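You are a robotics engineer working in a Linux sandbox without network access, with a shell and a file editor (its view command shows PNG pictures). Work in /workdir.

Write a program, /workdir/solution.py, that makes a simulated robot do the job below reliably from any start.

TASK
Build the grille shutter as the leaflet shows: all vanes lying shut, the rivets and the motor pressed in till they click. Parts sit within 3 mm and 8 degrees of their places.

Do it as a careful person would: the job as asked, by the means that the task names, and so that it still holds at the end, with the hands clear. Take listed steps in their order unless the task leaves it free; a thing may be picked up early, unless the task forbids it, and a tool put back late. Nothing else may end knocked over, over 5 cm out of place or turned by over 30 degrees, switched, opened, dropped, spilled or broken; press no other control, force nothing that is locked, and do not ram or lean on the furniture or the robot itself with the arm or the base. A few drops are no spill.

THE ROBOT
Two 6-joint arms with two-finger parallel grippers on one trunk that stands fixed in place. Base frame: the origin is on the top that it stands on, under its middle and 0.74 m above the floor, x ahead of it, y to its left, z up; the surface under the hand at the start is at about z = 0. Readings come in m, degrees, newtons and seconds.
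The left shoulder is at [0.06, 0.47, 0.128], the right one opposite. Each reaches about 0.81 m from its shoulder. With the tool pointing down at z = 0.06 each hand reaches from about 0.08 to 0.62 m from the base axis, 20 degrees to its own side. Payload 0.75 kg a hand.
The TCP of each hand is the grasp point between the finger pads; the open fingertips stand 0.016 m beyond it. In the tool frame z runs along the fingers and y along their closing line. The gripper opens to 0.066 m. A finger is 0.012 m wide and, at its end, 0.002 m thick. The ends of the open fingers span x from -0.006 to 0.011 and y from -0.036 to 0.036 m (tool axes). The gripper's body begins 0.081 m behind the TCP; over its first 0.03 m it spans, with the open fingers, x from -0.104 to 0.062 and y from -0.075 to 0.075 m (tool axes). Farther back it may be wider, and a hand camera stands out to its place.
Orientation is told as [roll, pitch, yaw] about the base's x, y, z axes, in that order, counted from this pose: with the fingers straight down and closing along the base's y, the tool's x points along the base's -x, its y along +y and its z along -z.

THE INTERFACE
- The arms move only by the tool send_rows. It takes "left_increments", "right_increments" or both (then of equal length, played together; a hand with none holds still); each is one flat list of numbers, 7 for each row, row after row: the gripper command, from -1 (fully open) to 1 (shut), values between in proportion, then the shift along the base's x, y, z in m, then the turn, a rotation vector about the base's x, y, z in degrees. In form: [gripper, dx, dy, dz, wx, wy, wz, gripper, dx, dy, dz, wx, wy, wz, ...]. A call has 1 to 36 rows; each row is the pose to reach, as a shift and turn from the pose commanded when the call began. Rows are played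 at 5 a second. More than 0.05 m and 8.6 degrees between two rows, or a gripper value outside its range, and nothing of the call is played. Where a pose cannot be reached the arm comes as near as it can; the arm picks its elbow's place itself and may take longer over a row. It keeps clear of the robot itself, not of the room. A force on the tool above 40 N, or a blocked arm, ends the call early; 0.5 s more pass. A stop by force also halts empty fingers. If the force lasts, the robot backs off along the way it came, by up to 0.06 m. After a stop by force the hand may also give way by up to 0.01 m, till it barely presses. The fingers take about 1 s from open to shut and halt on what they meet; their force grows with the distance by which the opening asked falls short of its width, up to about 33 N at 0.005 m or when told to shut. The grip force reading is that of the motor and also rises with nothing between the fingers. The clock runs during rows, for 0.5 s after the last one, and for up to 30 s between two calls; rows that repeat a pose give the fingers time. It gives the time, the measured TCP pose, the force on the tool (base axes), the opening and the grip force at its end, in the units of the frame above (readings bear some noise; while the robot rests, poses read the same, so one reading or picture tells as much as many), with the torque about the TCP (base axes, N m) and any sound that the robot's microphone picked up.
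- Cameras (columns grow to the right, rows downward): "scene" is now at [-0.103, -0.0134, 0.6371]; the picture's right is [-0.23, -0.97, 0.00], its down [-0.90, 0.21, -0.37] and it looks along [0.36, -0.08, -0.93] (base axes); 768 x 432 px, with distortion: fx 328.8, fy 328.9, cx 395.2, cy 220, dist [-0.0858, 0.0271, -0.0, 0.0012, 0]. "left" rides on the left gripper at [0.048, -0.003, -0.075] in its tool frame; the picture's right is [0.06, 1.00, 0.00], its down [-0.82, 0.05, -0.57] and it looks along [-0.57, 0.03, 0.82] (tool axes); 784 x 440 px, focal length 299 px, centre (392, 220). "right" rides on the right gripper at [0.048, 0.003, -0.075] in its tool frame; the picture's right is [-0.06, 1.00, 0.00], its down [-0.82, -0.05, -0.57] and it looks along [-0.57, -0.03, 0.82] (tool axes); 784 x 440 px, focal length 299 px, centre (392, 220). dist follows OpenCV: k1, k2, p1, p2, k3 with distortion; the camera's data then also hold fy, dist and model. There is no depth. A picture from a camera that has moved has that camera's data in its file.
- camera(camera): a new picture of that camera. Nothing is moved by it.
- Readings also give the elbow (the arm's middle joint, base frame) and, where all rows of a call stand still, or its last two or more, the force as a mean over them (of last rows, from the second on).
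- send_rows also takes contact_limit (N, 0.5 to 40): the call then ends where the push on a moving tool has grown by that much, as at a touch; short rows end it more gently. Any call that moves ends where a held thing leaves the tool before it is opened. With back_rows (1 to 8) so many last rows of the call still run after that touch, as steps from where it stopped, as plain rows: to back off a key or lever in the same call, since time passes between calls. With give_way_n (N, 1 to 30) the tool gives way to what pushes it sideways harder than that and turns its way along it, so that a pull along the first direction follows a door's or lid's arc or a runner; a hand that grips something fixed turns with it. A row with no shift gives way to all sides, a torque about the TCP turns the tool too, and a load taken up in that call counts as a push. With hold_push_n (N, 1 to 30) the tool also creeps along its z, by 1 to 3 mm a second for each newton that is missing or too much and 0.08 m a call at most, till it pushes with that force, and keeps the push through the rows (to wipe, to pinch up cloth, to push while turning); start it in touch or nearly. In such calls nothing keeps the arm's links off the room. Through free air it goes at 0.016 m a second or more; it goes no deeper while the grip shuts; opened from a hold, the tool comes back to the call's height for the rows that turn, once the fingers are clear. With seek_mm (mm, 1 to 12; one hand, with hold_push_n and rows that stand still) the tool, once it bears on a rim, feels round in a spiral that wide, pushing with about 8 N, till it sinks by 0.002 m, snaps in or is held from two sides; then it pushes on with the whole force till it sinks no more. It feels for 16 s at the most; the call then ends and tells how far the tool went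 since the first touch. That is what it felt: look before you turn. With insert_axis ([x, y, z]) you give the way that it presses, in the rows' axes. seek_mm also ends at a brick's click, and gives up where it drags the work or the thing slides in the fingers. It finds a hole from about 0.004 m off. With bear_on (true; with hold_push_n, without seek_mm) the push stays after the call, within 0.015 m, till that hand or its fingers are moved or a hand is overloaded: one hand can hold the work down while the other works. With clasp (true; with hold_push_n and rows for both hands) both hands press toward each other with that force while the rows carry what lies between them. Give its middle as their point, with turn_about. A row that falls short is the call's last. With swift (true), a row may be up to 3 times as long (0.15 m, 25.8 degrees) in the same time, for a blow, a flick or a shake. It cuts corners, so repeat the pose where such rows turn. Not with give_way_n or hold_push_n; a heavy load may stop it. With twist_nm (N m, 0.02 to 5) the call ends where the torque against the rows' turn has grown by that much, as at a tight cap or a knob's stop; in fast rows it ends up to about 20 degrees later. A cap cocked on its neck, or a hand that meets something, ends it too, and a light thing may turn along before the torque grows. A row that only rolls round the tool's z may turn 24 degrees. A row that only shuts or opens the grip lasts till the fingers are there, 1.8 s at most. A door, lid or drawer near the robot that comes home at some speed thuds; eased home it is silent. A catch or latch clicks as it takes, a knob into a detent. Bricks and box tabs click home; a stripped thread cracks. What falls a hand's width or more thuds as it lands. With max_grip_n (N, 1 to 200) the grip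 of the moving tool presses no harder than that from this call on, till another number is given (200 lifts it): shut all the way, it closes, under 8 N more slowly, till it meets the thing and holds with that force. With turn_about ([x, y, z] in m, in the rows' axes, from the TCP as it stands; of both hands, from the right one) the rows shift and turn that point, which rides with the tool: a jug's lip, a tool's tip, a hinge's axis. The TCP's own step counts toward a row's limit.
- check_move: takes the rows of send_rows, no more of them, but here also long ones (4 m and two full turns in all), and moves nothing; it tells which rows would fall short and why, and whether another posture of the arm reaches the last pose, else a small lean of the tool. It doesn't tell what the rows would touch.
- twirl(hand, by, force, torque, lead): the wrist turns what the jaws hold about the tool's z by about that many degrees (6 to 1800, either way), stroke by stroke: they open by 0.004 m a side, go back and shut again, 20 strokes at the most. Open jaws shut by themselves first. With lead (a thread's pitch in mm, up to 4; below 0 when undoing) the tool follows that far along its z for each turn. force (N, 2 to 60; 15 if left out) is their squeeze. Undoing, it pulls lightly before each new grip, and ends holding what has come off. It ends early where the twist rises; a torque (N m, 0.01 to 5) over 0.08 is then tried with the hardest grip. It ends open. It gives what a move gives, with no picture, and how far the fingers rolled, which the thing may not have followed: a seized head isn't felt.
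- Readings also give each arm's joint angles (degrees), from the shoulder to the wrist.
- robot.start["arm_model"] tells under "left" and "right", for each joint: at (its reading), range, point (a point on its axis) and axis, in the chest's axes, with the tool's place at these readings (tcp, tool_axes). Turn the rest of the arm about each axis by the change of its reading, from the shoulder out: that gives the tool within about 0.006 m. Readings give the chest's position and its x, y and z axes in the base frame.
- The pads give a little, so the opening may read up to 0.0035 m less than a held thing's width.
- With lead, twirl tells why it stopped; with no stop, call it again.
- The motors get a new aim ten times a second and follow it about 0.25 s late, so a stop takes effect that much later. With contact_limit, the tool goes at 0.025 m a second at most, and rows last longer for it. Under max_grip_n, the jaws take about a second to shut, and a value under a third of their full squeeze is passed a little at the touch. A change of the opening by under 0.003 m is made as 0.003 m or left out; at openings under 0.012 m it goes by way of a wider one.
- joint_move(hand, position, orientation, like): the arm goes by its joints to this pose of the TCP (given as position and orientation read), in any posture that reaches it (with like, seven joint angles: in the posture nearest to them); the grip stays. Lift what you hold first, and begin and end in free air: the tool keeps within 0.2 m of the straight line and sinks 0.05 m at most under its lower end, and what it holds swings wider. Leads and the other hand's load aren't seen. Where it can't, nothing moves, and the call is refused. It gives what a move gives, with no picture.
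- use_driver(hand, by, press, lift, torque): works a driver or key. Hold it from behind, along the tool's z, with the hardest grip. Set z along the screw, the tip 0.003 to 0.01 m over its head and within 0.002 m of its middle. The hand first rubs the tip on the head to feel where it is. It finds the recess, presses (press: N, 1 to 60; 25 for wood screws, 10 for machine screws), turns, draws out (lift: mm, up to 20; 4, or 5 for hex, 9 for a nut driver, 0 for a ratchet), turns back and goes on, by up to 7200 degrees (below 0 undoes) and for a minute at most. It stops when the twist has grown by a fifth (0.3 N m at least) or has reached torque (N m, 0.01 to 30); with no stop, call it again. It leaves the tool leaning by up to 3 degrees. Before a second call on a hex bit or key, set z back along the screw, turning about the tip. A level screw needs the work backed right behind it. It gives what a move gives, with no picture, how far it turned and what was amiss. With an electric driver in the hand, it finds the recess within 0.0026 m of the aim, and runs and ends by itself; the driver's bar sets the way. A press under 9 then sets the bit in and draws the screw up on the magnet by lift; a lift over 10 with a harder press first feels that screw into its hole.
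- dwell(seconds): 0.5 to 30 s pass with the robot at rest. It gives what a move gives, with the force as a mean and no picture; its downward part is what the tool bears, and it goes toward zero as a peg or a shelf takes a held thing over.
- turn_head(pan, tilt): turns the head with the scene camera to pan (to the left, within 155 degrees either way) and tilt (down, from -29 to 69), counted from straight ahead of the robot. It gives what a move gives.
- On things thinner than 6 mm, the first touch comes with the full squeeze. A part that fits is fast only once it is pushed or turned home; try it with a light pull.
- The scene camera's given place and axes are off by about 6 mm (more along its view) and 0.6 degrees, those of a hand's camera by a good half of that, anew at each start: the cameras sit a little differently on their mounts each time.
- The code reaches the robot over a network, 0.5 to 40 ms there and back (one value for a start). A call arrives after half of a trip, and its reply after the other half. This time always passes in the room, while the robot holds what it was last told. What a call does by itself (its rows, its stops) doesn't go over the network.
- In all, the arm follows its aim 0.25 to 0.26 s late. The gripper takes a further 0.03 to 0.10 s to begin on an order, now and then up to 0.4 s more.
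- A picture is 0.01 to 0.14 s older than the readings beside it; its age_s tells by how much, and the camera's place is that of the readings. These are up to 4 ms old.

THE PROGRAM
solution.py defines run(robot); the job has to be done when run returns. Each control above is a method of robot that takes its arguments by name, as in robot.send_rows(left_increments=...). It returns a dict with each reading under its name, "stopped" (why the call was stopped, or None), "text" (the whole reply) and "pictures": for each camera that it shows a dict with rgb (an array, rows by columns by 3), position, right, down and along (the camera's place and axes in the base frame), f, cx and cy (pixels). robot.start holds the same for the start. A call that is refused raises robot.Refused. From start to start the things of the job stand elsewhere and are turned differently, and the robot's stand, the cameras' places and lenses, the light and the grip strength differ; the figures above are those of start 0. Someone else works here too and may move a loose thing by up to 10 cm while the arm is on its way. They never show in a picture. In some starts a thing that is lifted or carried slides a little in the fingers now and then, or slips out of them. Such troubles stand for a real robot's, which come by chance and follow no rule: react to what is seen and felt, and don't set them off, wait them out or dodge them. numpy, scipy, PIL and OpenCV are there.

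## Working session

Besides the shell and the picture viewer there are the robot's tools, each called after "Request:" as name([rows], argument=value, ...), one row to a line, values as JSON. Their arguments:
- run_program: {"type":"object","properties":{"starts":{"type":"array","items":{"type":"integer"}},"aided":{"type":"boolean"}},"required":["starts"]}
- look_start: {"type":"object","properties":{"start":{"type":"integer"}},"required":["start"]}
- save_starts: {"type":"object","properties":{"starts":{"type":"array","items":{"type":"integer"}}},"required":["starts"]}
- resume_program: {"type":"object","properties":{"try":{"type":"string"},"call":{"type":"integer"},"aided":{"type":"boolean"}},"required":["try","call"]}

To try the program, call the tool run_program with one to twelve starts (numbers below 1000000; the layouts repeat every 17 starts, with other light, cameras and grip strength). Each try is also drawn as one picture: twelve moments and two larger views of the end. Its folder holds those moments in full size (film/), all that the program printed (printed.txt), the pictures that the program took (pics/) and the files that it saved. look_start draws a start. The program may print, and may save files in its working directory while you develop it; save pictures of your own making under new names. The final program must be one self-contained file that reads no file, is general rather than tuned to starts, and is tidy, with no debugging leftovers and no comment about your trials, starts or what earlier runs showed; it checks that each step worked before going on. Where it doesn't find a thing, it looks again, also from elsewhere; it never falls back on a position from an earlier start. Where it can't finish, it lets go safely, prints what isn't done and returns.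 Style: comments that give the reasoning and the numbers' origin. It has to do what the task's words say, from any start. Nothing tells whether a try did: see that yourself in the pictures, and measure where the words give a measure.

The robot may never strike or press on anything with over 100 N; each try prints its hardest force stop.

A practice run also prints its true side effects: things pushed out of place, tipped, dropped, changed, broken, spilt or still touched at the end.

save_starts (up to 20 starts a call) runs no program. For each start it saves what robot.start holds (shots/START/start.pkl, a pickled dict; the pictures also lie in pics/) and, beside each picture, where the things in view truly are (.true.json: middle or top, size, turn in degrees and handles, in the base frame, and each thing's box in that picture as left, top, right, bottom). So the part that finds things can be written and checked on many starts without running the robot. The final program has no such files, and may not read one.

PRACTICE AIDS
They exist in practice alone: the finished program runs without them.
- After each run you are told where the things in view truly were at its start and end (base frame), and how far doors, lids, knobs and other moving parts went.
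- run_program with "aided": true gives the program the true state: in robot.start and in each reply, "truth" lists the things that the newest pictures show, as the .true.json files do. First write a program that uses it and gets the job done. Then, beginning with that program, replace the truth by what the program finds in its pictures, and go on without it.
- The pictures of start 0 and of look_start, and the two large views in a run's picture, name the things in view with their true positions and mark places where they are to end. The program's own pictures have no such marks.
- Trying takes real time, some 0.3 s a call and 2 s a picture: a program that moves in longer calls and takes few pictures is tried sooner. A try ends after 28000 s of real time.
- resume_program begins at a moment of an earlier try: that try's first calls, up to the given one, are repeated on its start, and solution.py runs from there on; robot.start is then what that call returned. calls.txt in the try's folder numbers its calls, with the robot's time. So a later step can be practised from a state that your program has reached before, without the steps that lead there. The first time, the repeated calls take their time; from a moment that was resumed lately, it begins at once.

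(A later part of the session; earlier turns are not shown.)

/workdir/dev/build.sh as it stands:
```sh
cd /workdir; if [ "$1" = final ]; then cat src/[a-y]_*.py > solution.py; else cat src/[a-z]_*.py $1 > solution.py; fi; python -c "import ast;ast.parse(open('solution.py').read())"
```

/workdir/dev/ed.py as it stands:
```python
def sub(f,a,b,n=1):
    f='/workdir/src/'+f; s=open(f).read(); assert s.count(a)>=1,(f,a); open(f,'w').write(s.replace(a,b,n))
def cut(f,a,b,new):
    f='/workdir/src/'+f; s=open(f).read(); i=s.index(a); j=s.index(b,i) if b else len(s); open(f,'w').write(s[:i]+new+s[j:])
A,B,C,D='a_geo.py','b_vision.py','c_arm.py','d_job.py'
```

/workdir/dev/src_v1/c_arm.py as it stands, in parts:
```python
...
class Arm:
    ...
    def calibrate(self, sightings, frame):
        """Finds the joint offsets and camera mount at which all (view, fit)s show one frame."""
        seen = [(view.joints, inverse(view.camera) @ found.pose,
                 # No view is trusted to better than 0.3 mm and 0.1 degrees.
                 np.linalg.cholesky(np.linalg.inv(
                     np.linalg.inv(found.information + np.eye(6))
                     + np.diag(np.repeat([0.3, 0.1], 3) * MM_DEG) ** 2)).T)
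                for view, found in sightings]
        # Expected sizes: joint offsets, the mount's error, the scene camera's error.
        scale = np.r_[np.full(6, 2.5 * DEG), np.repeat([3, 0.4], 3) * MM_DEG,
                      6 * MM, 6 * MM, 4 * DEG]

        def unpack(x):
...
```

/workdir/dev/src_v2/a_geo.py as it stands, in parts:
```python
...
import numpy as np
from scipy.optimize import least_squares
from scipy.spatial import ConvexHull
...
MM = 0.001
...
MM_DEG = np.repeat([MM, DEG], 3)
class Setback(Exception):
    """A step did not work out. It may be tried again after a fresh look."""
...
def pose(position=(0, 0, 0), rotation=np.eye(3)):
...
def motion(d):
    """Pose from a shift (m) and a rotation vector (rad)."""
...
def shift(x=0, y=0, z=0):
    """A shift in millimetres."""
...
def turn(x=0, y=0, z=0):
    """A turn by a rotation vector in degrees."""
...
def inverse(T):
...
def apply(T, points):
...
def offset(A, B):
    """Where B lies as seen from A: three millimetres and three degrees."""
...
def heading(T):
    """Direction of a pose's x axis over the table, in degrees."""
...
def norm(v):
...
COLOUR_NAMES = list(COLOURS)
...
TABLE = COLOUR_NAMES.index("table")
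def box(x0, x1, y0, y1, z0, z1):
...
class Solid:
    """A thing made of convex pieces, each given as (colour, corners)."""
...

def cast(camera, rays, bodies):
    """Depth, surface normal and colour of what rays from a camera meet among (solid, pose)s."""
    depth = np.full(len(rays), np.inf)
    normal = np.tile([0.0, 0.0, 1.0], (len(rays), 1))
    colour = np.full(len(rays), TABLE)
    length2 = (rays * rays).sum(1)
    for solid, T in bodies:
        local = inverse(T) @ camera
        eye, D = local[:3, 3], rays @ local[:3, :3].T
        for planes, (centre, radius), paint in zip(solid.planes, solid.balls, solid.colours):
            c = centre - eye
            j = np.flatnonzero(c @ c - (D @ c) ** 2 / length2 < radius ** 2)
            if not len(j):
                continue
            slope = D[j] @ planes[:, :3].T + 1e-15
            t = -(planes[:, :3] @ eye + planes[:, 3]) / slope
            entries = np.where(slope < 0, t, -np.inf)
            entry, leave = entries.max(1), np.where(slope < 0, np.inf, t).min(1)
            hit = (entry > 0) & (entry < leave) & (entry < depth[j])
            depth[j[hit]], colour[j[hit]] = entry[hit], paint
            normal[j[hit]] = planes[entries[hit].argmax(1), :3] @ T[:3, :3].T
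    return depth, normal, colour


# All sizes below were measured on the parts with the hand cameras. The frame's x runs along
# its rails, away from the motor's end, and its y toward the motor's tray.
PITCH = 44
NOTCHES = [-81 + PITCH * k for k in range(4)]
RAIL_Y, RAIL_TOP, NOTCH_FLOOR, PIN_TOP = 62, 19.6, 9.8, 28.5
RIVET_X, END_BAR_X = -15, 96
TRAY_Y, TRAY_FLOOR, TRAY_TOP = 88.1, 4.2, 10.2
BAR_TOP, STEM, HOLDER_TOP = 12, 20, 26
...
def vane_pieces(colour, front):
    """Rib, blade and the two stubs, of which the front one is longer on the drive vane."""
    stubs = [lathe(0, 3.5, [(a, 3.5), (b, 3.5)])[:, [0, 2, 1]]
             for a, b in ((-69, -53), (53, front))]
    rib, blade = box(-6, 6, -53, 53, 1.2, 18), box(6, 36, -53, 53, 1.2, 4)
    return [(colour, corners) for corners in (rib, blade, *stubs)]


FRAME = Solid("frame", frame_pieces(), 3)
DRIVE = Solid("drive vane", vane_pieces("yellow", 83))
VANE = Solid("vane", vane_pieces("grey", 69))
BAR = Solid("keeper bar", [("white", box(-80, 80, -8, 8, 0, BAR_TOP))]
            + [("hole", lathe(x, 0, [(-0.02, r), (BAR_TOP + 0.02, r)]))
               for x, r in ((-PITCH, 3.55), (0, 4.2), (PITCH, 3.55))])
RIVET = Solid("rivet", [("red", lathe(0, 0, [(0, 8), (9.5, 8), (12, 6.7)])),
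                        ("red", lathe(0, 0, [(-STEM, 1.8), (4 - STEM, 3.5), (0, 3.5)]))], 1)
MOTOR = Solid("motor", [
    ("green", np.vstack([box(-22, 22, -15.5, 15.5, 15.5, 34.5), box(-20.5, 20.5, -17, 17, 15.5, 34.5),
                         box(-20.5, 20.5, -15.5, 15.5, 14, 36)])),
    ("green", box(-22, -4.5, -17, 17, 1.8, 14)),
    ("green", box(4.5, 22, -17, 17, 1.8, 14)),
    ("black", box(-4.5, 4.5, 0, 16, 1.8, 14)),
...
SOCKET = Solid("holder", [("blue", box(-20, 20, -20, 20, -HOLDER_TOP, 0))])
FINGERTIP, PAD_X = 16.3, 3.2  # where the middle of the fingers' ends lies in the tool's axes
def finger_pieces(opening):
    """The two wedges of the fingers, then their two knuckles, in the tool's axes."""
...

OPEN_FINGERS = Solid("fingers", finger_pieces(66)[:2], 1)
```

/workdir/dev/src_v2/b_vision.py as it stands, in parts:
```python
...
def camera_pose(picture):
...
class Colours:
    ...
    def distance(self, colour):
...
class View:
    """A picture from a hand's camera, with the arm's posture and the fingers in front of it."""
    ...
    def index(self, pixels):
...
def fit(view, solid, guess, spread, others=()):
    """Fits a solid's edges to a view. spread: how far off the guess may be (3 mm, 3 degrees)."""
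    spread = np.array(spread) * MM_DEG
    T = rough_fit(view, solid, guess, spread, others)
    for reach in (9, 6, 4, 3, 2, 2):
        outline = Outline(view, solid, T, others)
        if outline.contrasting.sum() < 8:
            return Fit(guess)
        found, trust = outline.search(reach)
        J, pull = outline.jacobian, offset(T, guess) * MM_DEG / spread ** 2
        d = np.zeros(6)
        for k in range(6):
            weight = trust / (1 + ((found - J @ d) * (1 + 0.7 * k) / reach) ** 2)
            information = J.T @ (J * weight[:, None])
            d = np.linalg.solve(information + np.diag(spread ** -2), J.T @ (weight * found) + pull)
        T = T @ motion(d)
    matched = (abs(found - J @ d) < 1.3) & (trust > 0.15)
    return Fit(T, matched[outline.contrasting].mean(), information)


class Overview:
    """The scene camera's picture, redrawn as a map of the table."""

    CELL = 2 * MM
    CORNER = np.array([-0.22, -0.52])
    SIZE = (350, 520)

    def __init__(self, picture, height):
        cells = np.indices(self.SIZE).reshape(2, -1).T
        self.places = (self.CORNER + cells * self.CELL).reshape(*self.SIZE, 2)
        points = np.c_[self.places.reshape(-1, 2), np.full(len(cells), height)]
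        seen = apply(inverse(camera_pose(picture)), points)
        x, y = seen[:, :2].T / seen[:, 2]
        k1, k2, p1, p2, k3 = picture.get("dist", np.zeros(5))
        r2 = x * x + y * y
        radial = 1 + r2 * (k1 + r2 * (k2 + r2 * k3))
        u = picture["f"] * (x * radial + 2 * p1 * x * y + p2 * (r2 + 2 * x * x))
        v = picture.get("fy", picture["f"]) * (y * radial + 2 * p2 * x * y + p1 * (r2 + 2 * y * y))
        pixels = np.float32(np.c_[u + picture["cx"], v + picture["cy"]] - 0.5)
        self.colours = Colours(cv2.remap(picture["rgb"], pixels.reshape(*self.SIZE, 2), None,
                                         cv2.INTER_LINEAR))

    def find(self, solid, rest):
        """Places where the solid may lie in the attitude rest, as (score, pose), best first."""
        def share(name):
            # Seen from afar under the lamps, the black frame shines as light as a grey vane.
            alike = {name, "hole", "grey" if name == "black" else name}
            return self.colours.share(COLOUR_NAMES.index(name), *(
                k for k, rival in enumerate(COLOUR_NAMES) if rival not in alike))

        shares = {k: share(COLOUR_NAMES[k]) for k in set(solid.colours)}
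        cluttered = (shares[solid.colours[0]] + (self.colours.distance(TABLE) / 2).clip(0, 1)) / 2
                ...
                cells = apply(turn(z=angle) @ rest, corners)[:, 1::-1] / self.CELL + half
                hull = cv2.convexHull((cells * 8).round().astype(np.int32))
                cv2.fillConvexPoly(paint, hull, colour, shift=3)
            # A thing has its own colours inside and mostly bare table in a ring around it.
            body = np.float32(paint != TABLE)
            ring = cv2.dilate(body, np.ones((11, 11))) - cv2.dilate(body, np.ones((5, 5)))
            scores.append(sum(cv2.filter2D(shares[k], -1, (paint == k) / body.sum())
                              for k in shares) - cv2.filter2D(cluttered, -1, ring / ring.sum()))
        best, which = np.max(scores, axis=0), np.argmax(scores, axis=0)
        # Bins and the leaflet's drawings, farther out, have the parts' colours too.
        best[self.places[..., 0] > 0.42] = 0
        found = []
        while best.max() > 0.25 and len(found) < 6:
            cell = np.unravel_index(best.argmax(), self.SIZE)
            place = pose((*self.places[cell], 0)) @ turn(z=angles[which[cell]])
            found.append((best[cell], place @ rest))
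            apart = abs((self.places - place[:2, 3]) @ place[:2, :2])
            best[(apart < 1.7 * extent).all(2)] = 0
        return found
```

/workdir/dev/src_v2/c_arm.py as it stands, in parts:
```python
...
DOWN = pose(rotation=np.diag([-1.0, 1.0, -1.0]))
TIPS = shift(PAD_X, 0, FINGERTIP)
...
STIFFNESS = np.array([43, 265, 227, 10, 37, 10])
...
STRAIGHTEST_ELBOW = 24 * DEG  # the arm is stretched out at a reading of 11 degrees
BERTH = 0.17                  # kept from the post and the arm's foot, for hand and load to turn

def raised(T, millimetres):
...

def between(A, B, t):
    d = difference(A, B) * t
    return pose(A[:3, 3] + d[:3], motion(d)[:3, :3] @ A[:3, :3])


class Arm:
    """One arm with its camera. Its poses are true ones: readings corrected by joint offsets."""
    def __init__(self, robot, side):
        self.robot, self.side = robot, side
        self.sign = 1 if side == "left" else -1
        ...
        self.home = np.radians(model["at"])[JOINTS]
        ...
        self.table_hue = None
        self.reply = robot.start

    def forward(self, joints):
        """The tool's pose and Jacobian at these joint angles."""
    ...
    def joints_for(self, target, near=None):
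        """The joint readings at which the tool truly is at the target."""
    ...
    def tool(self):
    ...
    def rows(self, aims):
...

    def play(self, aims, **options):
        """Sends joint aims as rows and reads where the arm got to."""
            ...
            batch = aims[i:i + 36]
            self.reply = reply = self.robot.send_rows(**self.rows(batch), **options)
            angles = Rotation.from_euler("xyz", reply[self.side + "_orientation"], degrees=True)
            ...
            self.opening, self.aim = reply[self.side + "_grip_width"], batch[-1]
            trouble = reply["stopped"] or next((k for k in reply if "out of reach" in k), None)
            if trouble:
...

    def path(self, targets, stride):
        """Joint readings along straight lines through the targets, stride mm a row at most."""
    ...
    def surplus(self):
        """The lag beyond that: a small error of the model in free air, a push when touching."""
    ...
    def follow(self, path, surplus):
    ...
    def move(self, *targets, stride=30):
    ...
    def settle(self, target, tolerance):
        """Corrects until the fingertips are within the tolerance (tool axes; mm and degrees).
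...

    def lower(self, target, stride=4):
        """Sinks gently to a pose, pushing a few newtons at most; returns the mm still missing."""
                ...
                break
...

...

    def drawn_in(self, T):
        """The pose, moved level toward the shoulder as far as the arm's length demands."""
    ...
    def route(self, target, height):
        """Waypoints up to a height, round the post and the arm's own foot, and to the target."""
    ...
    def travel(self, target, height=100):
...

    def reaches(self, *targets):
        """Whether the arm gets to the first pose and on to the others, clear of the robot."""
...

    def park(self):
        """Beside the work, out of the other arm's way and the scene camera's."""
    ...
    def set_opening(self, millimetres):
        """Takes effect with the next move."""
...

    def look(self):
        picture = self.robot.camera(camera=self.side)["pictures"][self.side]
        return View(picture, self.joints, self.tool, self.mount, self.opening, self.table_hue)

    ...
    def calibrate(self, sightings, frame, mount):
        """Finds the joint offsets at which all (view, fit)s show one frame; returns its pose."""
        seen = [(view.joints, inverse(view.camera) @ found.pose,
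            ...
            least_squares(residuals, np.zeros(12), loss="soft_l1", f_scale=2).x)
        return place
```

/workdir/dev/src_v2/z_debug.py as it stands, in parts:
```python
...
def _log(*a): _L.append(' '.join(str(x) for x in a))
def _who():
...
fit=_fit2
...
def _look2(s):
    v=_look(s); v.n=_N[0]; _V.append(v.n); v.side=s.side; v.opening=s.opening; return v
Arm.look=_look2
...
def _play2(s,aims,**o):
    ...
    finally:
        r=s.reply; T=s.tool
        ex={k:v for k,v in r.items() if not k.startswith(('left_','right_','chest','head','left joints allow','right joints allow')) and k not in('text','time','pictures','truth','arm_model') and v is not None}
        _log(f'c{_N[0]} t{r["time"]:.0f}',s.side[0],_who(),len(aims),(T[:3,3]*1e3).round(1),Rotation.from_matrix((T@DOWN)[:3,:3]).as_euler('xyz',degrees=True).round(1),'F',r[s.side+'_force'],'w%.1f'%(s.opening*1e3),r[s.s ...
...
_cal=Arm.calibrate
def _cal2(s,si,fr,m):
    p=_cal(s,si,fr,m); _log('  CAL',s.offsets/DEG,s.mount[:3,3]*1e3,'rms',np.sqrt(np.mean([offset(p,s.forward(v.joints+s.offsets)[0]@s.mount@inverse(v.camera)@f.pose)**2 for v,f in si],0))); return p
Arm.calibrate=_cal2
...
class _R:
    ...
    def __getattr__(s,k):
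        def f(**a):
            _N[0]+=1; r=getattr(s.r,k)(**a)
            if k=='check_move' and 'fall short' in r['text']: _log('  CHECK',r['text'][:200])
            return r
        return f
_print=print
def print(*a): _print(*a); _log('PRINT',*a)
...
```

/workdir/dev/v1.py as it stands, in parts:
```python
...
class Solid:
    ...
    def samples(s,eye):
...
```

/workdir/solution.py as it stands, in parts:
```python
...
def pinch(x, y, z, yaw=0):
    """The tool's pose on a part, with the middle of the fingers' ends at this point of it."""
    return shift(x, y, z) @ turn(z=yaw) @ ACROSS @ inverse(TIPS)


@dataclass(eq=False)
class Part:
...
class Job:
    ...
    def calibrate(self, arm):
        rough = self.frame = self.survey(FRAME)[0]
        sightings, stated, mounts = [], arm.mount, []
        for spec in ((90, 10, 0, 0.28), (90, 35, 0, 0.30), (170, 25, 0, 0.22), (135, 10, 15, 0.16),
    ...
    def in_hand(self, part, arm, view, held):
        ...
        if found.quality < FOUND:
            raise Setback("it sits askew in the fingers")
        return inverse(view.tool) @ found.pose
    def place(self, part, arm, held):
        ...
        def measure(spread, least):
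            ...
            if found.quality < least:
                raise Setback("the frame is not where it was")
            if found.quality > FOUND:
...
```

View /workdir/dev/a.png

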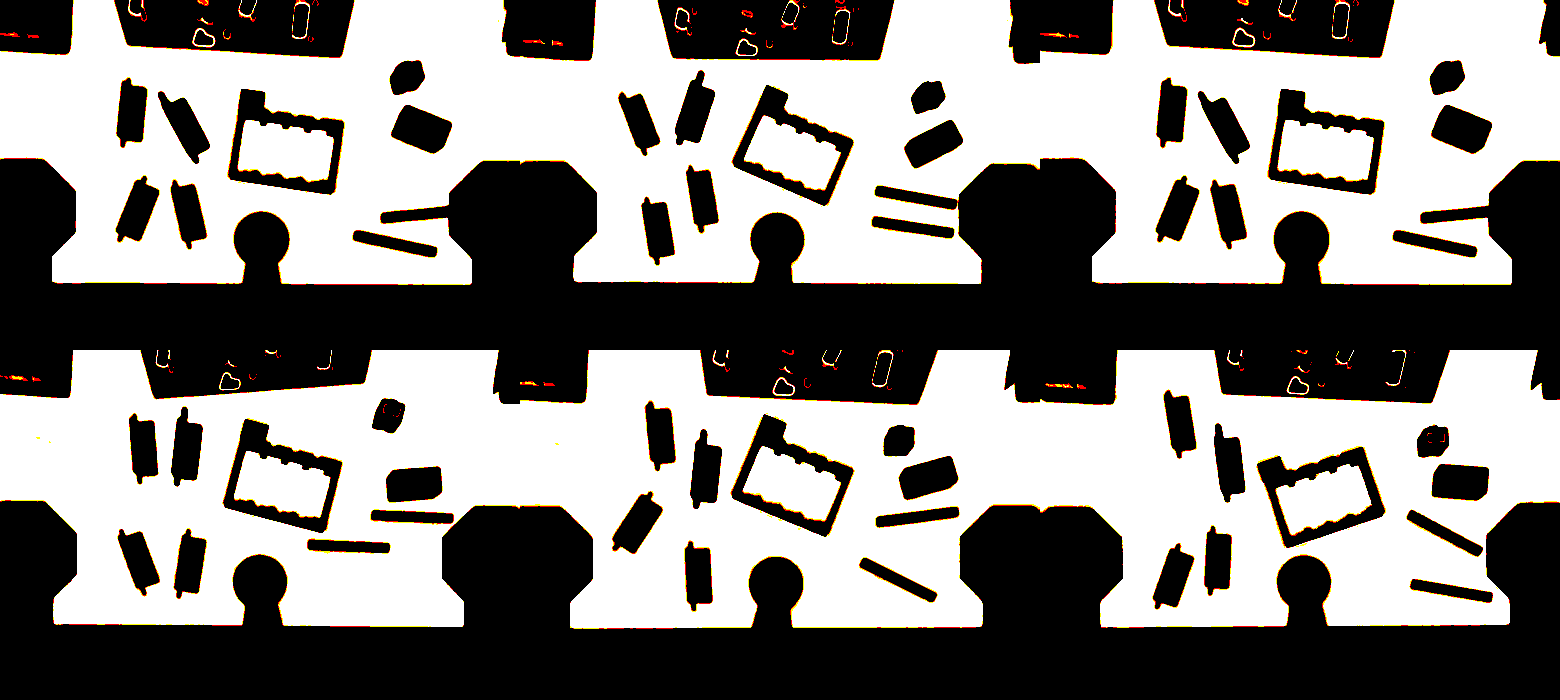

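```bash
cd /workdir; python - <<'E'
exec(open('dev/ed.py').read())
sub(A,"from scipy.optimize","from scipy.ndimage import grey_closing, grey_opening\nfrom scipy.optimize")
sub(A,'''def cast(camera''','''def joined(name, bodies):
    """One solid made of several (solid, pose)s."""
    return Solid(name, [(COLOUR_NAMES[colour], apply(T, corners) / MM) for solid, T in bodies
                        for colour, corners in zip(solid.colours, solid.pieces)], 100)


def cast(camera''')
sub(A,'''OPEN_FINGERS = Solid("fingers", finger_pieces(66)[:2], 1)
''','''OPEN_FINGERS = Solid("fingers", finger_pieces(66)[:2], 1)
# Points along the edges of the gripper's body, from the robot's description.
HAND_BODY = Solid("hand", [("black", box(-104, 62, -75, 75, -111, -81))], 10).samples[:, 0]
''')
sub(B,'''    spread = np.array(spread) * MM_DEG
''','''    spread = np.array(spread) * MM_DEG
    if solid is RIVET:
        spread[5] = 1e-4  # its turn about the stem can't be seen
''')
sub(B,'''"""The scene camera's picture, redrawn as a map of the table."""''','''"""A picture redrawn as a map of the table, true to scale at one height."""''')
sub(B,"def __init__(self, picture, height):","def __init__(self, picture, camera, height):")
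sub(B,'''        seen = apply(inverse(camera_pose(picture)), points)
        x, y = seen[:, :2].T / seen[:, 2]
''','''        seen = apply(inverse(camera), points)
        x, y = seen[:, :2].T / np.maximum(seen[:, 2], MM)
''')
sub(B,'''    def find(self, solid, rest):
        """Places where the solid may lie in the attitude rest, as (score, pose), best first."""''','''    def find(self, solid, rest, area):
        """Places where the solid may lie in the attitude rest, as (score, pose), best first."""''')
sub(B,'''        best, which = np.max(scores, axis=0), np.argmax(scores, axis=0)
        # Bins and the leaflet's drawings, farther out, have the parts' colours too.
        best[self.places[..., 0] > 0.42] = 0
''','''        best, which = np.max(scores, axis=0) * area, np.argmax(scores, axis=0)
''')
s=open('src/'+B).read().rstrip('\n')+'''


class Bench(Overview):
    """Where the table is bare, and where the leaflet and the bins wall it off."""

    TALLEST = 48 * MM  # no loose thing is higher than the finished shutter
    WALL_SLOPE = 0.7   # the leaflet leans back by 35 degrees

    def __init__(self, picture):
        super().__init__(picture, camera_pose(picture), 0)
        bare = cv2.morphologyEx(np.uint8(self.colours.distance(TABLE) < 1), cv2.MORPH_OPEN,
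                                np.ones((5, 5)))
        self.distances = cv2.distanceTransform(bare, cv2.DIST_L2, 3) * self.CELL
        # The table's two ends for each y; notches no wider than a part (85 cells) are parts.
        x = self.places[..., 0]
        self.wall = grey_closing(np.where(bare, x, -1).max(0), 85)
        self.area = ((x > grey_opening(np.where(bare, x, 1).min(0), 85)) & (x < self.wall)
                     & (norm(self.places) > 30 * MM))

    def cells(self, points):
        cells = np.rint((points[:, :2] - self.CORNER) / self.CELL).astype(int)
        return tuple(cells.clip(0, np.subtract(self.SIZE, 1)).T)

    def room(self, points):
        """The least width of bare table round these points."""
        return self.distances[self.cells(points)].min(initial=1)

    def clears(self, points):
        """Whether the points keep off the table, the things on it and the wall."""
        x, _, z = points.T
        return ((x < self.wall[self.cells(points)[1]] + self.WALL_SLOPE * z).all()
                and z.min() > 6 * MM and self.room(points[z < self.TALLEST]) > 0)

'''
open('src/'+B,'w').write(s+'\n')

sub(C,'''def between(A, B, t):''','''def backed(tool, millimetres):
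    return tool @ shift(z=-millimetres)


def between(A, B, t):''')
sub(C,'''        self.reply = robot.start
''','''        self.clicks = 0
''')
sub(C,"self.reply = reply = self.robot.send_rows(**self.rows(batch), **options)","reply = self.robot.send_rows(**self.rows(batch))")
sub(C,"def play(self, aims, **options):","def play(self, aims):")
sub(C,'''            trouble = reply["stopped"]''','''            self.clicks += any(word in str(reply.get("heard")) for word in ("snap", "click"))
            trouble = reply["stopped"]''')
cut(C,"    def lower(self","    def drawn_in",'''    def lower(self, target):
        """Sinks to a pose in short stages, so that it bears on an obstacle with 10 N at most."""
        height = (self.tool[2, 3] - target[2, 3]) / MM
        for stage in np.linspace(height, 0, max(0, int(height / 13.5)) + 2)[1:]:
            for _ in range(2):
                self.follow(self.path([raised(target, stage)], 4), self.surplus())
                missing = (self.tool[2, 3] - target[2, 3]) / MM - stage
                if not 1.2 < missing < 5:
                    break
            if missing > 3:
                return

    def lift(self, millimetres):
        """Takes any push off and raises the hand."""
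        self.move(self.drawn_in(raised(self.tool, millimetres)), stride=8)

    def press(self):
        """Pushes down ever harder until something clicks or the fingers slip off.

        Each joint's aim leads by just the torque that the push needs of it, so the soft arm
        pushes straight. Push fits take up to 24 N, and the robot stops itself at 40 N.
        """
        start, per_newton = self.aim, -self.forward(self.joints)[1][2] / STIFFNESS
        clicks, floor = self.clicks, self.tool[2, 3] - 8 * MM
        for force in (6, 12, 17, 22, 27, 32):
            self.play([start + per_newton * (force - k) for k in (3, 1.5, 0)])
            if self.clicks > clicks or self.tool[2, 3] < floor:
                break
        eased = self.aim - self.surplus()
        self.play([(self.aim + eased) / 2, eased])

''')
cut(C,"    def reaches(self","    def park",'''    def spans(self, T):
        """A quick test that the arm is long enough, and that the hand keeps off the post."""
        if not np.array_equal(self.drawn_in(T), T):
            return False
        if norm(apply(T, HAND_BODY)[:, :2]).min() > POST + 25 * MM:
            return True
        try:
            # The robot keeps clear of itself by its own readings.
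            return norm(apply(self.forward(self.joints_for(T))[0], HAND_BODY)[:, :2]).min() > POST
        except Setback:
            return False

    def reaches(self, target):
        """Asks the robot if the arm gets there clear of itself, with 6 mm to spare."""
        toward = min((centre - target[:2, 3] for centre in (0, self.shoulder)), key=norm)
        beyond = pose((*6 * MM * toward / norm(toward), 0)) @ target
        try:
            aims = [self.joints_for(T) for T in (*self.route(target, 100), self.drawn_in(beyond))]
            return "fall short" not in self.robot.check_move(**self.rows(aims))["text"]
        except (Setback, self.robot.Refused):
            return False

''')
sub(C,'''BERTH = 0.17 ''','''POST = 28 * MM                # the robot lets the gripper's body no nearer to the head's post
BERTH = 0.17 ''')
sub(C,'''    def look(self):
        picture = self.robot.camera(camera=self.side)["pictures"][self.side]
        return View(picture,''','''    def picture(self):
        return self.robot.camera(camera=self.side)["pictures"][self.side]

    def look(self):
        return View(self.picture(),''')
sub(C,'''show one frame; returns its pose."""''','''show one frame.

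        Returns the frame's pose, and by how many mm the worst view disagrees with it.
        """''')
sub(C,'''        return place
''','''        return place, max(norm(offset(place, self.forward(joints + self.offsets)[0] @ self.mount @ M)[:3])
                          for joints, M, _ in seen)
''')
E
cat > src/d_job.py <<'E'
# -------------------------------------------------------------------------------- the job

CARRY = 55    # mm of air under a carried part; the tallest thing passed is 44 mm high
FOUND = 0.55  # fits of a thing that is there score 0.7 to 1, fits of nothing below 0.4


def pinch(x, y, z, yaw=0, lean=0):
    """The tool's pose on a part, with the middle of the fingers' ends at this point of it.

    At no yaw the fingers close along the part's x and the camera is on its -y side. The lean
    is about the closing line, so the pads still lie flat; above 0 it lowers the camera's side.
    """
    return shift(x, y, z) @ turn(z=90 + yaw) @ DOWN @ turn(y=-lean) @ inverse(TIPS)


def grips(points, yaws):
    """The usual grip, then others for a part that lies close to the robot or the wall."""
    return [pinch(x, y, z + abs(lean) / 15, yaw, lean)
            for lean in (0, 22, -22) for yaw in yaws for x, y, z in points]


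@dataclass(eq=False)
class Kind:
    """How one sort of thing is handled."""
    solid: Solid
    grips: list
    width: float        # mm between the fingers
    entry: float = 0    # mm above its seat at which it first meets the work
    catch: float = 0    # mm above its seat at which it waits to be pressed
    symmetry: int = 1   # in how many turns about its upright axis it is the same
    rests: tuple = (np.eye(4),)  # how it may lie on the table

    def twins(self, T):
        return [T @ turn(z=360 * k / self.symmetry) for k in range(self.symmetry)]


@dataclass(eq=False)
class Part:
    name: str
    kind: Kind
    side: str          # the arm on whose side it lies
    seat: np.ndarray   # its pose in the frame


@dataclass
class Load:
    kind: Kind
    arm: Arm
    held: np.ndarray    # its pose in the tool
    origin: np.ndarray  # where it was taken from


# The drive vane is taken higher up its rib, so that the fingers clear the frame's end bar.
DRIVES, VANES = (Kind(solid, grips([(0, y, z) for y in (-16, 16, -42, 42)], (0, 180)), 12,
                      RAIL_TOP - NOTCH_FLOOR) for solid, z in ((DRIVE, 12), (VANE, 9)))
BARS = Kind(BAR, grips([(x, 0, 3) for x in (8, -25, 30, -55, 55)], [90]), 16,
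            PIN_TOP - RAIL_TOP, symmetry=2)
RIVETS = Kind(RIVET, grips([(0, 0, 2.5)], [0]), 16, STEM, 1.5, 8, (shift(z=HOLDER_TOP),))
MOTORS = Kind(MOTOR, grips([(0, 0, 18)], (0, 180)), 44, 13, 1.5)
PARTS = [
    Part("the drive vane", DRIVES, "left", shift(NOTCHES[0], 0, NOTCH_FLOOR)),
    *(Part(f"grey vane {k}", VANES, "left", shift(NOTCHES[k], 0, NOTCH_FLOOR)) for k in (1, 2, 3)),
    *(Part(f"the {which} {kind.solid.name}", kind, "right", shift(RIVET_X, y, z))
      for kind, z in ((BARS, RAIL_TOP), (RIVETS, RAIL_TOP + BAR_TOP))
      for which, y in (("far", RAIL_Y), ("near", -RAIL_Y))),
    Part("the motor", MOTORS, "right", shift(NOTCHES[0], TRAY_Y, TRAY_FLOOR)),
]


def turned_spread(T, spread):
    """A spread along the outer axes of a pose, told along its own."""
    return (np.reshape(spread, (2, 3)) @ abs(T[:3, :3])).ravel()


class Job:
    def __init__(self, robot):
        self.robot = robot
        self.arms = {side: Arm(robot, side) for side in ("left", "right")}
        self.bench = self.frame = self.load = None
        self.stray = None   # where a part was last seen that has gone amiss
        self.fitted = []    # parts seen in their seats
        self.clicked = []   # parts heard to click home

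    def pending(self):
        return [part for part in PARTS
                if part not in (self.clicked if part.kind.catch else self.fitted)]

    def assembly(self, without=None):
        return [(FRAME, self.frame)] + [(part.kind.solid, self.frame @ part.seat)
                                        for part in self.fitted if part is not without]

    def seated(self, part, T):
        """The task allows 3 mm and 8 degrees; a part that has sunk into its seat is nearer."""
        miss = min((offset(self.frame @ part.seat, twin) for twin in part.kind.twins(T)),
                   key=lambda d: norm(d[3:]))
        return (norm(miss[:2]) < 2.8 and -3 < miss[2] < 2 + part.kind.catch
                and norm(miss[3:5 if part.kind is RIVETS else 6]) < 5)

    def go(self, arm, target, height=100):
        """Only one arm is over the work at a time."""
        for other in self.arms.values():
            if other is not arm:
                other.park()
        arm.travel(arm.drawn_in(target), height)

    # ---- finding things

    def scan(self):
        for arm in self.arms.values():
            arm.park()
        picture = self.robot.camera(camera="scene")["pictures"]["scene"]
        self.bench = Bench(picture)
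        return picture

    def outlooks(self):
        """Pictures of the table with their cameras' poses: from the head, then from the hands."""
        picture = self.scan()
        yield picture, camera_pose(picture)
        for y, arm in itertools.product((0, 0.25), self.arms.values()):
            target = arm.sighting((0.18, y * arm.sign, 0), 60, 15, 0, 0.32)
            if arm.reaches(target):
                self.go(arm, target)
                yield arm.picture(), arm.tool @ arm.mount

    def candidates(self, solid, rests):
        """Rough poses of things that look like the solid, from one outlook after the other."""
        for picture, camera in self.outlooks():
            found = []
            for rest in rests:
                height = 0.8 * apply(rest, solid.corners)[:, 2].max()
                found += Overview(picture, camera, height).find(solid, rest, self.bench.area)
            yield from (T for _, T in sorted(found, key=lambda f: -f[0])[:4])

    def sight_frame(self, arm, stance):
        """Looks at the whole frame from a stance; returns the view and the fit, or None."""
        target = arm.sighting(self.frame[:3, 3], *stance)
        if not (self.bench.clears(apply(target, HAND_BODY)) and arm.reaches(target)):
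            return None
        self.go(arm, target, 0)
        view = arm.look()
        found = fit(view, FRAME, self.frame, (18, 18, 12, 3, 3, 5), self.assembly()[1:])
        return (view, found) if found.quality > 0.6 else None

    def calibrate(self, arm):
        """Learns an arm's errors from views of the frame, and its camera's from the fingers."""
        stated, errors = arm.mount, [np.zeros(6)]
        for rough in self.candidates(FRAME, [np.eye(4)]):
            self.frame, sightings = rough, []
            for stance in STANCES:
                sighting = self.sight_frame(arm, stance)
                if sighting:
                    sightings.append(sighting)
                    view = sighting[0]
                    fingers = fit(view, OPEN_FINGERS, view.camera @ inverse(stated),
                                  (4, 4, 6, .3, .3, .3))
                    if fingers.quality > FOUND:
                        errors += [offset(stated, inverse(fingers.pose) @ view.camera)] * 2
                    mount = stated @ motion(np.median(errors, axis=0) * MM_DEG)
                    self.frame, worst = arm.calibrate(sightings, rough, mount)
            if len(sightings) >= 5 and worst < 4:
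                arm.table_hue = np.median([view.colours.hue for view, _ in sightings], axis=0)
                return
            arm.offsets = np.zeros(6)
        raise Setback(f"the {arm.side} hand's camera does not make out the frame")

    def review(self):
        """Finds the frame afresh and checks that all that was fitted still sits in it."""
        arm, base = self.arms["right"], inverse(self.frame)
        shutter = joined("shutter", [(solid, base @ T) for solid, T in self.assembly()])
        for self.frame in self.candidates(shutter, [np.eye(4)]):
            sighting = next(filter(None, (self.sight_frame(arm, s) for s in STANCES[:2])), None)
            if sighting:
                view, self.frame = sighting[0], sighting[1].pose
                self.fitted = [part for part in self.fitted if self.inspect(part, view)]
                return
        raise Setback("the frame is nowhere to be seen")

    def inspect(self, part, view):
        found = fit(view, part.kind.solid, self.frame @ part.seat, (2, 2, 2, 2, 2, 2),
                    self.assembly(without=part))
        if found.quality > FOUND and self.seated(part, found.pose):
            return True
        self.stray = part.kind, found.pose
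        return False

    def fit_loose(self, view, kind, guess, spread):
        others = self.assembly()[kind.solid is FRAME:]
        if kind is RIVETS and guess[2, 2] > 0.9:
            others.append((SOCKET, guess))
        return fit(view, kind.solid, guess, turned_spread(guess, spread), others)

    def locate(self, part):
        """The pose of a part of this kind that is not yet fitted, as a hand's camera sees it."""
        def in_use(T, within):
            return any(other.kind is kind and norm(offset(self.frame @ other.seat, T)[:3]) < within
                       for other in self.fitted)

        kind = part.kind
        strays = [self.stray[1]] if self.stray and self.stray[0] is kind else []
        for T in itertools.chain(strays, self.candidates(kind.solid, kind.rests)):
            pick = None if in_use(T, 20) else next(self.picks(kind, T, part.side), None)
            if not pick:
                continue
            arm, grip, T = pick
            self.go(arm, backed(T @ grip, 70))
            view = arm.look()
            # From afar a vane's two ends look alike, and all the motor's sides.
            guesses = [T @ turn(z=a) for a in range(0, 360, 45 if kind is MOTORS else 360)]
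            for spread in ((12, 12, 2, 1, 1, 10), (16, 16, 10, 10, 10, 15)):
                found = max((self.fit_loose(view, kind, guess, spread) for guess in guesses),
                            key=lambda f: f.quality)
                if found.quality > 0.65 and not in_use(found.pose, 6):
                    self.stray = None
                    return found.pose
        raise Setback("it is nowhere to be seen within reach")

    # ---- planning

    def admits(self, arm, tool):
        return self.bench.clears(apply(tool, HAND_BODY)) and arm.spans(raised(tool, 20))

    def hold(self, kind, arm, grip, T):
        """The twin of a pose on which the arm has this grip with the easiest wrist, or None."""
        outward = T[:2, 3] - arm.shoulder
        outward = outward / norm(outward) + (1, 0)
        twins = sorted(kind.twins(T), key=lambda twin: (twin @ grip)[:2, 0] @ outward)
        return next((twin for twin in twins
                     if self.admits(arm, twin @ grip) and arm.reaches(twin @ grip)), None)

    def picks(self, kind, T, side):
        """The ways to take a thing, as (arm, grip, pose), the usual way first."""
        for arm in sorted(self.arms.values(), key=lambda arm: arm.side != side):
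            for grip in kind.grips:
                twin = self.hold(kind, arm, grip, T)
                if twin is not None:
                    yield arm, grip, twin

    def spots(self, part):
        """Poses on the bare table from which the part's arm takes it in the usual way."""
        arm, lying = self.arms[part.side], turn(z=heading(self.frame))
        spots = [shift(x, y * arm.sign) @ lying
                 for x in range(100, 301, 20) for y in range(-60, 281, 20)]
        rooms = [self.bench.room(apply(T, part.kind.solid.samples[:, 0])) for T in spots]
        return [spots[k] for k in np.argsort(rooms)[::-1]
                if rooms[k] > 18 * MM and self.admits(arm, spots[k] @ part.kind.grips[0])]

    def workable(self, frame, margin):
        """Whether the arms reach all empty seats of a frame there, give or take some mm."""
        return all(any(self.admits(self.arms[part.side], shift(*d) @ twin @ part.kind.grips[0])
                       for twin in part.kind.twins(frame @ part.seat))
                   for d in ((-margin, 0), (0, margin), (0, -margin))
                   for part in self.pending()[::-1])

    # ---- handling

    def grasp(self, kind, arm, grip, T):
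        """Measures a thing once more from close above and shuts the fingers on it."""
        top = (apply(inverse(grip), kind.solid.corners)[:, 2].min() if grip[2, 2] < -0.99 else
               grip[2, 3] - kind.solid.corners[:, 2].max())
        depth = FINGERTIP - top / MM
        self.go(arm, backed(T @ grip, 70))
        arm.set_opening(kind.width + 20)
        arm.move(backed(T @ grip, depth + 12))
        arm.settle(backed(T @ grip, depth + 8), (2, 2, 3, 1, 1, 1))
        found = self.fit_loose(arm.look(), kind, T, (4, 4, 1.5, .5, .5, 2))
        if found.quality < FOUND or norm(offset(T, found.pose)[:3]) > 12:
            raise Setback(f"the {kind.solid.name} is no longer where it lay")
        T = found.pose
        arm.set_opening(kind.width + 14)
        arm.move(backed(T @ grip, 1), stride=8)
        arm.settle(T @ grip, (.8, .8, .9, .6, .6, .8))
        arm.fingers(0)
        held = inverse(arm.tool) @ T
        # The fingers draw the thing to their middle.
        self.load = Load(kind, arm, shift(y=-(held @ grip)[1, 3] / MM) @ held, T)
        self.check_grip()

    def gripping(self):
        """The pads give by up to 3.5 mm."""
        return bool(self.load) and -4 < self.load.arm.opening / MM - self.load.kind.width < 1

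    def check_grip(self):
        if not self.gripping():
            raise Setback(f"the {self.load.kind.solid.name} is not between the fingers")

    def measure_load(self):
        """Finds how the load sits in the fingers, in which it may have slid; returns the view."""
        self.check_grip()
        load, view = self.load, self.load.arm.look()
        for slide, swing in ((1, 1), (4, 6), (8, 15)):
            spread = turned_spread(load.held, (slide, 0.5, slide, 1, swing, 1))
            found = fit(view, load.kind.solid, view.tool @ load.held, spread, self.assembly())
            if found.quality > 0.75:
                break
        if found.quality < FOUND:
            raise Setback("it sits askew in the fingers")
        load.held = inverse(view.tool) @ found.pose
        return view

    def track_frame(self, view, spread):
        """Corrects the frame's pose, if the view shows enough of it."""
        others = self.assembly()[1:]
        if self.load:
            others.append((self.load.kind.solid, view.tool @ self.load.held))
        found = fit(view, FRAME, self.frame, spread, others)
        if found.quality > FOUND:
            self.frame = found.pose
        return found.quality > FOUND

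    def vantage(self, part, tool):
        """A pose nearer the frame's middle, from which the camera sees past the fingers."""
        return pose(-0.4 * part.seat[1, 3] * self.frame[:3, 1]) @ tool

    def release(self):
        load, self.load = self.load, None
        load.arm.fingers(load.kind.width + 8)
        load.arm.lift(25)
        load.arm.set_opening(66)
        load.arm.lift(20)

    def lay_down(self, spot):
        arm = self.load.arm
        self.go(arm, raised(spot @ inverse(self.load.held), CARRY), arm.tool[2, 3] / MM)
        target = spot @ inverse(self.load.held)
        height = 6 + (STEM if spot[2, 3] > STEM * MM else 0)
        arm.move(raised(target, height + 4))
        arm.settle(raised(target, height), (1, 1, 2, 1, 1, 2))
        arm.lower(target)
        self.release()

    def insert(self, part, seat):
        """Lowers the load into its seat, and tries again beside it if it stays on the rim."""
        load, arm, entry = self.load, self.load.arm, part.kind.entry

        def target(height):
            return raised(self.frame @ seat @ inverse(load.held) @ shift(*nudge), height)

        for nudge in ((0, 0), (0, 0), (1.2, 0), (-1.2, 0), (0, 1), (0, -1)):
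            self.go(arm, self.vantage(part, target(entry + 40)), arm.tool[2, 3] / MM)
            if not self.track_frame(self.measure_load(), (5, 5, 2, .4, .4, 2)):
                raise Setback("the frame is not where it was")
            arm.move(target(entry + 9))
            arm.settle(target(entry + 6), (2, 2, 2, 1, 1, 1))
            self.track_frame(self.measure_load(), (.5, .5, .5, .1, .1, .15))
            arm.settle(target(entry + 3), (.45, .6, 1.5, .6, .6, .4))
            arm.lower(target(part.kind.catch + 0.5))
            self.measure_load()
            # Every rim is at least 6 mm high.
            if (abs(offset(self.frame @ seat, arm.tool @ load.held)) < (4, 4, 4, 3, 3, 4)).all():
                return
            arm.lift(entry + 10)
        raise Setback("it does not go into its seat")

    def press(self, part, arm):
        """Presses a part home with the shut fingers, which can't slide along it as a grip does."""
        grip = pinch(0, 0, part.kind.solid.corners[:, 2].max() / MM + part.kind.catch)
        seat = self.hold(part.kind, arm, grip, self.frame @ part.seat)
        if seat is None:
            raise Setback("it can't be reached to press it")
        self.go(arm, raised(seat @ grip, 20), 0 if arm.tool[2, 3] < 0.15 else 100)
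        arm.fingers(0)
        arm.move(raised(seat @ grip, 8))
        arm.settle(raised(seat @ grip, 5), (1, 1, 2, .8, .8, 3))
        arm.lower(raised(seat @ grip, 0.5))
        arm.press()
        arm.lift(30)
        arm.set_opening(66)

    def arrange(self, margin):
        """Slides the frame by its end bar, as little as brings all seats within reach."""
        if self.workable(self.frame, margin):
            return
        middle, steps = pose(FRAME.middle), range(-132, 133, 6)
        moves = sorted(itertools.product(steps, steps, range(-40, 41, 4)),
                       key=lambda m: m[0] ** 2 + m[1] ** 2 + (1.7 * m[2]) ** 2)
        goals = (self.frame @ middle @ shift(x, y) @ turn(z=a) @ inverse(middle) for x, y, a in moves)
        goal = next((T for T in goals if self.workable(T, margin + 3)), None)
        # The last vane's blade leaves only the end bar's top free.
        z = 15 if PARTS[3] in self.fitted else 8
        kind = Kind(FRAME, grips([(END_BAR_X, y, z) for y in (0, 30, -30)], (0, 180)), 13.5)
        for arm, grip, T in self.picks(kind, self.frame, "right"):
            if goal is not None and self.hold(kind, arm, grip, goal) is not None:
                self.grasp(kind, arm, grip, T)
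                arm.move(goal @ inverse(self.load.held), stride=4)
                arm.settle(goal @ inverse(self.load.held), (2, 2, 3, 2, 2, 1.5))
                self.frame = arm.tool @ self.load.held
                self.release()
                return self.review()
        raise Setback("the frame lies where the arms can't work on it")

    def fit_part(self, part):
        """Fetches a part and sets it in; if no one grip does for both, lays it out better."""
        T = self.locate(part)
        if self.seated(part, T):
            return self.fitted.append(part)
        picks = []
        for pick in self.picks(part.kind, T, part.side):
            picks.append(pick)
            arm, grip, _ = pick
            goal = self.hold(part.kind, arm, grip, self.frame @ part.seat)
            if goal is not None:
                self.grasp(part.kind, *pick)
                arm.lift(CARRY)
                self.insert(part, inverse(self.frame) @ goal)
                self.release()
                self.go(arm, self.vantage(part, arm.tool), 0)
                view = arm.look()
                self.track_frame(view, (3, 3, 1, .3, .3, 1))
                if not self.inspect(part, view):
                    raise Setback("it has not stayed in its seat")
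                return self.fitted.append(part)
        for (arm, grip, T), spot in itertools.product(picks, self.spots(part)):
            goal = self.hold(part.kind, arm, grip, spot)
            if goal is not None:
                self.grasp(part.kind, arm, grip, T)
                arm.lift(CARRY)
                self.measure_load()
                return self.lay_down(goal)
        raise Setback("no grip brings it to its seat")

    def let_go(self):
        """Puts back what is still held, and leaves both hands open and in free air."""
        load = self.load
        if self.gripping() and load.kind.solid is not FRAME:
            load.arm.lift(max(0, CARRY - (load.arm.tool @ load.held)[2, 3] / MM + load.kind.entry))
            self.lay_down(load.origin)
        elif load:
            T = load.arm.tool @ load.held
            self.stray = load.kind, raised(T, -T[2, 3] / MM)
            self.release()
        for arm in self.arms.values():
            if arm.tool[2, 3] < 0.1:
                arm.lift(40)
            arm.set_opening(66)

    def build(self):
        self.robot.turn_head(pan=0, tilt=68)
        for arm in self.arms.values():
            self.calibrate(arm)
        attempts, shaken = dict.fromkeys(PARTS, 0), False
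        while self.pending():
            part = self.pending()[0]
            attempts[part] += 1
            if attempts[part] > 7:
                raise Setback(f"{part.name} could not be fitted")
            arm = self.arms[part.side]
            clicks = arm.clicks
            try:
                if shaken:
                    self.let_go()
                    self.review()
                    shaken = False
                    part = self.pending()[0]
                self.arrange(0 if self.fitted else 4)
                if part not in self.fitted:
                    self.fit_part(part)
                if part in self.fitted and part.kind.catch:
                    if arm.clicks == clicks:
                        self.press(part, arm)
                    if arm.clicks == clicks:
                        raise Setback("it has not clicked")
                    self.clicked.append(part)
            except Setback as why:
                print(f"Trying {part.name} again: {why}")
                shaken = True
        self.review()


# Views of the frame that tell the joints' errors apart: the hand's turn, its lean toward the
# shoulder and the front (degrees), and the camera's distance (m).
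STANCES = ((90, 10, 0, 0.28), (90, 35, 0, 0.30), (170, 25, 0, 0.22), (135, 10, 15, 0.16),
           (45, 15, 30, 0.2), (0, 25, 10, 0.27), (0, 35, 0, 0.17), (0, 8, 0, 0.16))


def run(robot):
    job = Job(robot)
    try:
        job.build()
    except Setback as why:
        print(f"Giving up: {why}")
    job.let_go()
    for arm in job.arms.values():
        arm.park()
    undone = [part.name for part in PARTS if part in job.pending() or part not in job.fitted]
    print("Not done: " + ", ".join(undone) if undone else "The shutter is built.")
E
python - <<'E'
s=open('/workdir/src/z_debug.py').read()
s=s.replace("r=s.reply; T=s.tool","r=_N[1]; T=s.tool")
s=s.replace("_N[0]+=1; r=getattr(s.r,k)(**a)\n","_N[0]+=1; r=getattr(s.r,k)(**a)\n            if k=='send_rows': _N[1]=r\n            if k=='camera' and a['camera']!='scene': _V.append(_N[0])\n")
s=s.replace(" _V.append(v.n);","")
s=s.replace("p=_cal(s,si,fr,m); _log('  CAL',","p,w=_cal(s,si,fr,m); _log('  CAL worst %.1f'%w,").replace("for v,f in si],0))); return p","for v,f in si],0))); return p,w")
s=s.replace("_print=print","""_seated=Job.seated
def _seated2(s,part,T):
    r=_seated(s,part,T); _log('  SEAT',_who(),part.name,r,offset(s.frame@part.seat,T).round(1)); return r
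Job.seated=_seated2
_grasp=Job.grasp
def _grasp2(s,kind,arm,grip,T):
    _log('  GRASP',kind.solid.name,arm.side,[g is grip for g in kind.grips].index(True),(T[:3,3]*1e3).round(),round(heading(T))); return _grasp(s,kind,arm,grip,T)
Job.grasp=_grasp2
_print=print""")
open('/workdir/src/z_debug.py','w').write(s)
E
sh dev/build.sh; python -c "
exec(open('/workdir/dev/lib.py').read())
print(pinch(0,0,0,0,22))"
```

```text
[[-0.   -1.    0.   -0.  ]
 [-0.93  0.    0.37 -0.  ]
 [-0.37  0.   -0.93  0.02]
 [ 0.    0.    0.    1.  ]]
```

```bash
cd /workdir; python - <<'E'
exec(open('dev/ed.py').read())
cut(D,"        top = (apply(inverse(grip)","        self.go(arm, backed(T @ grip, 70))\n        arm.set_opening(kind","        depth = FINGERTIP + (apply(T, kind.solid.corners)[:, 2].max() - (T @ grip)[2, 3]) / MM\n")
sub(D,", 0 if arm.tool[2, 3] < 0.15 else 100)",")")
sub(D,"arm.mount, [np.zeros(6)]","arm.mount, []")
sub(D,"errors += [offset(stated, inverse(fingers.pose) @ view.camera)] * 2","errors.append(offset(stated, inverse(fingers.pose) @ view.camera))")
sub(D,"np.median(errors, axis=0)","np.median(errors or [np.zeros(6)], axis=0)")
E
sh dev/build.sh; cat > dev/sum.sh <<'E'
# sum.sh RUNNO [pattern]
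for d in /workdir/runs/$1_start*; do echo "== $(basename $d)"; grep -E "${2:-PRINT|GRASP|heard|stopped|out of reach}" $d/log.txt | cut -c1-${3:-150}; done
E
```

```text
(no output)
```

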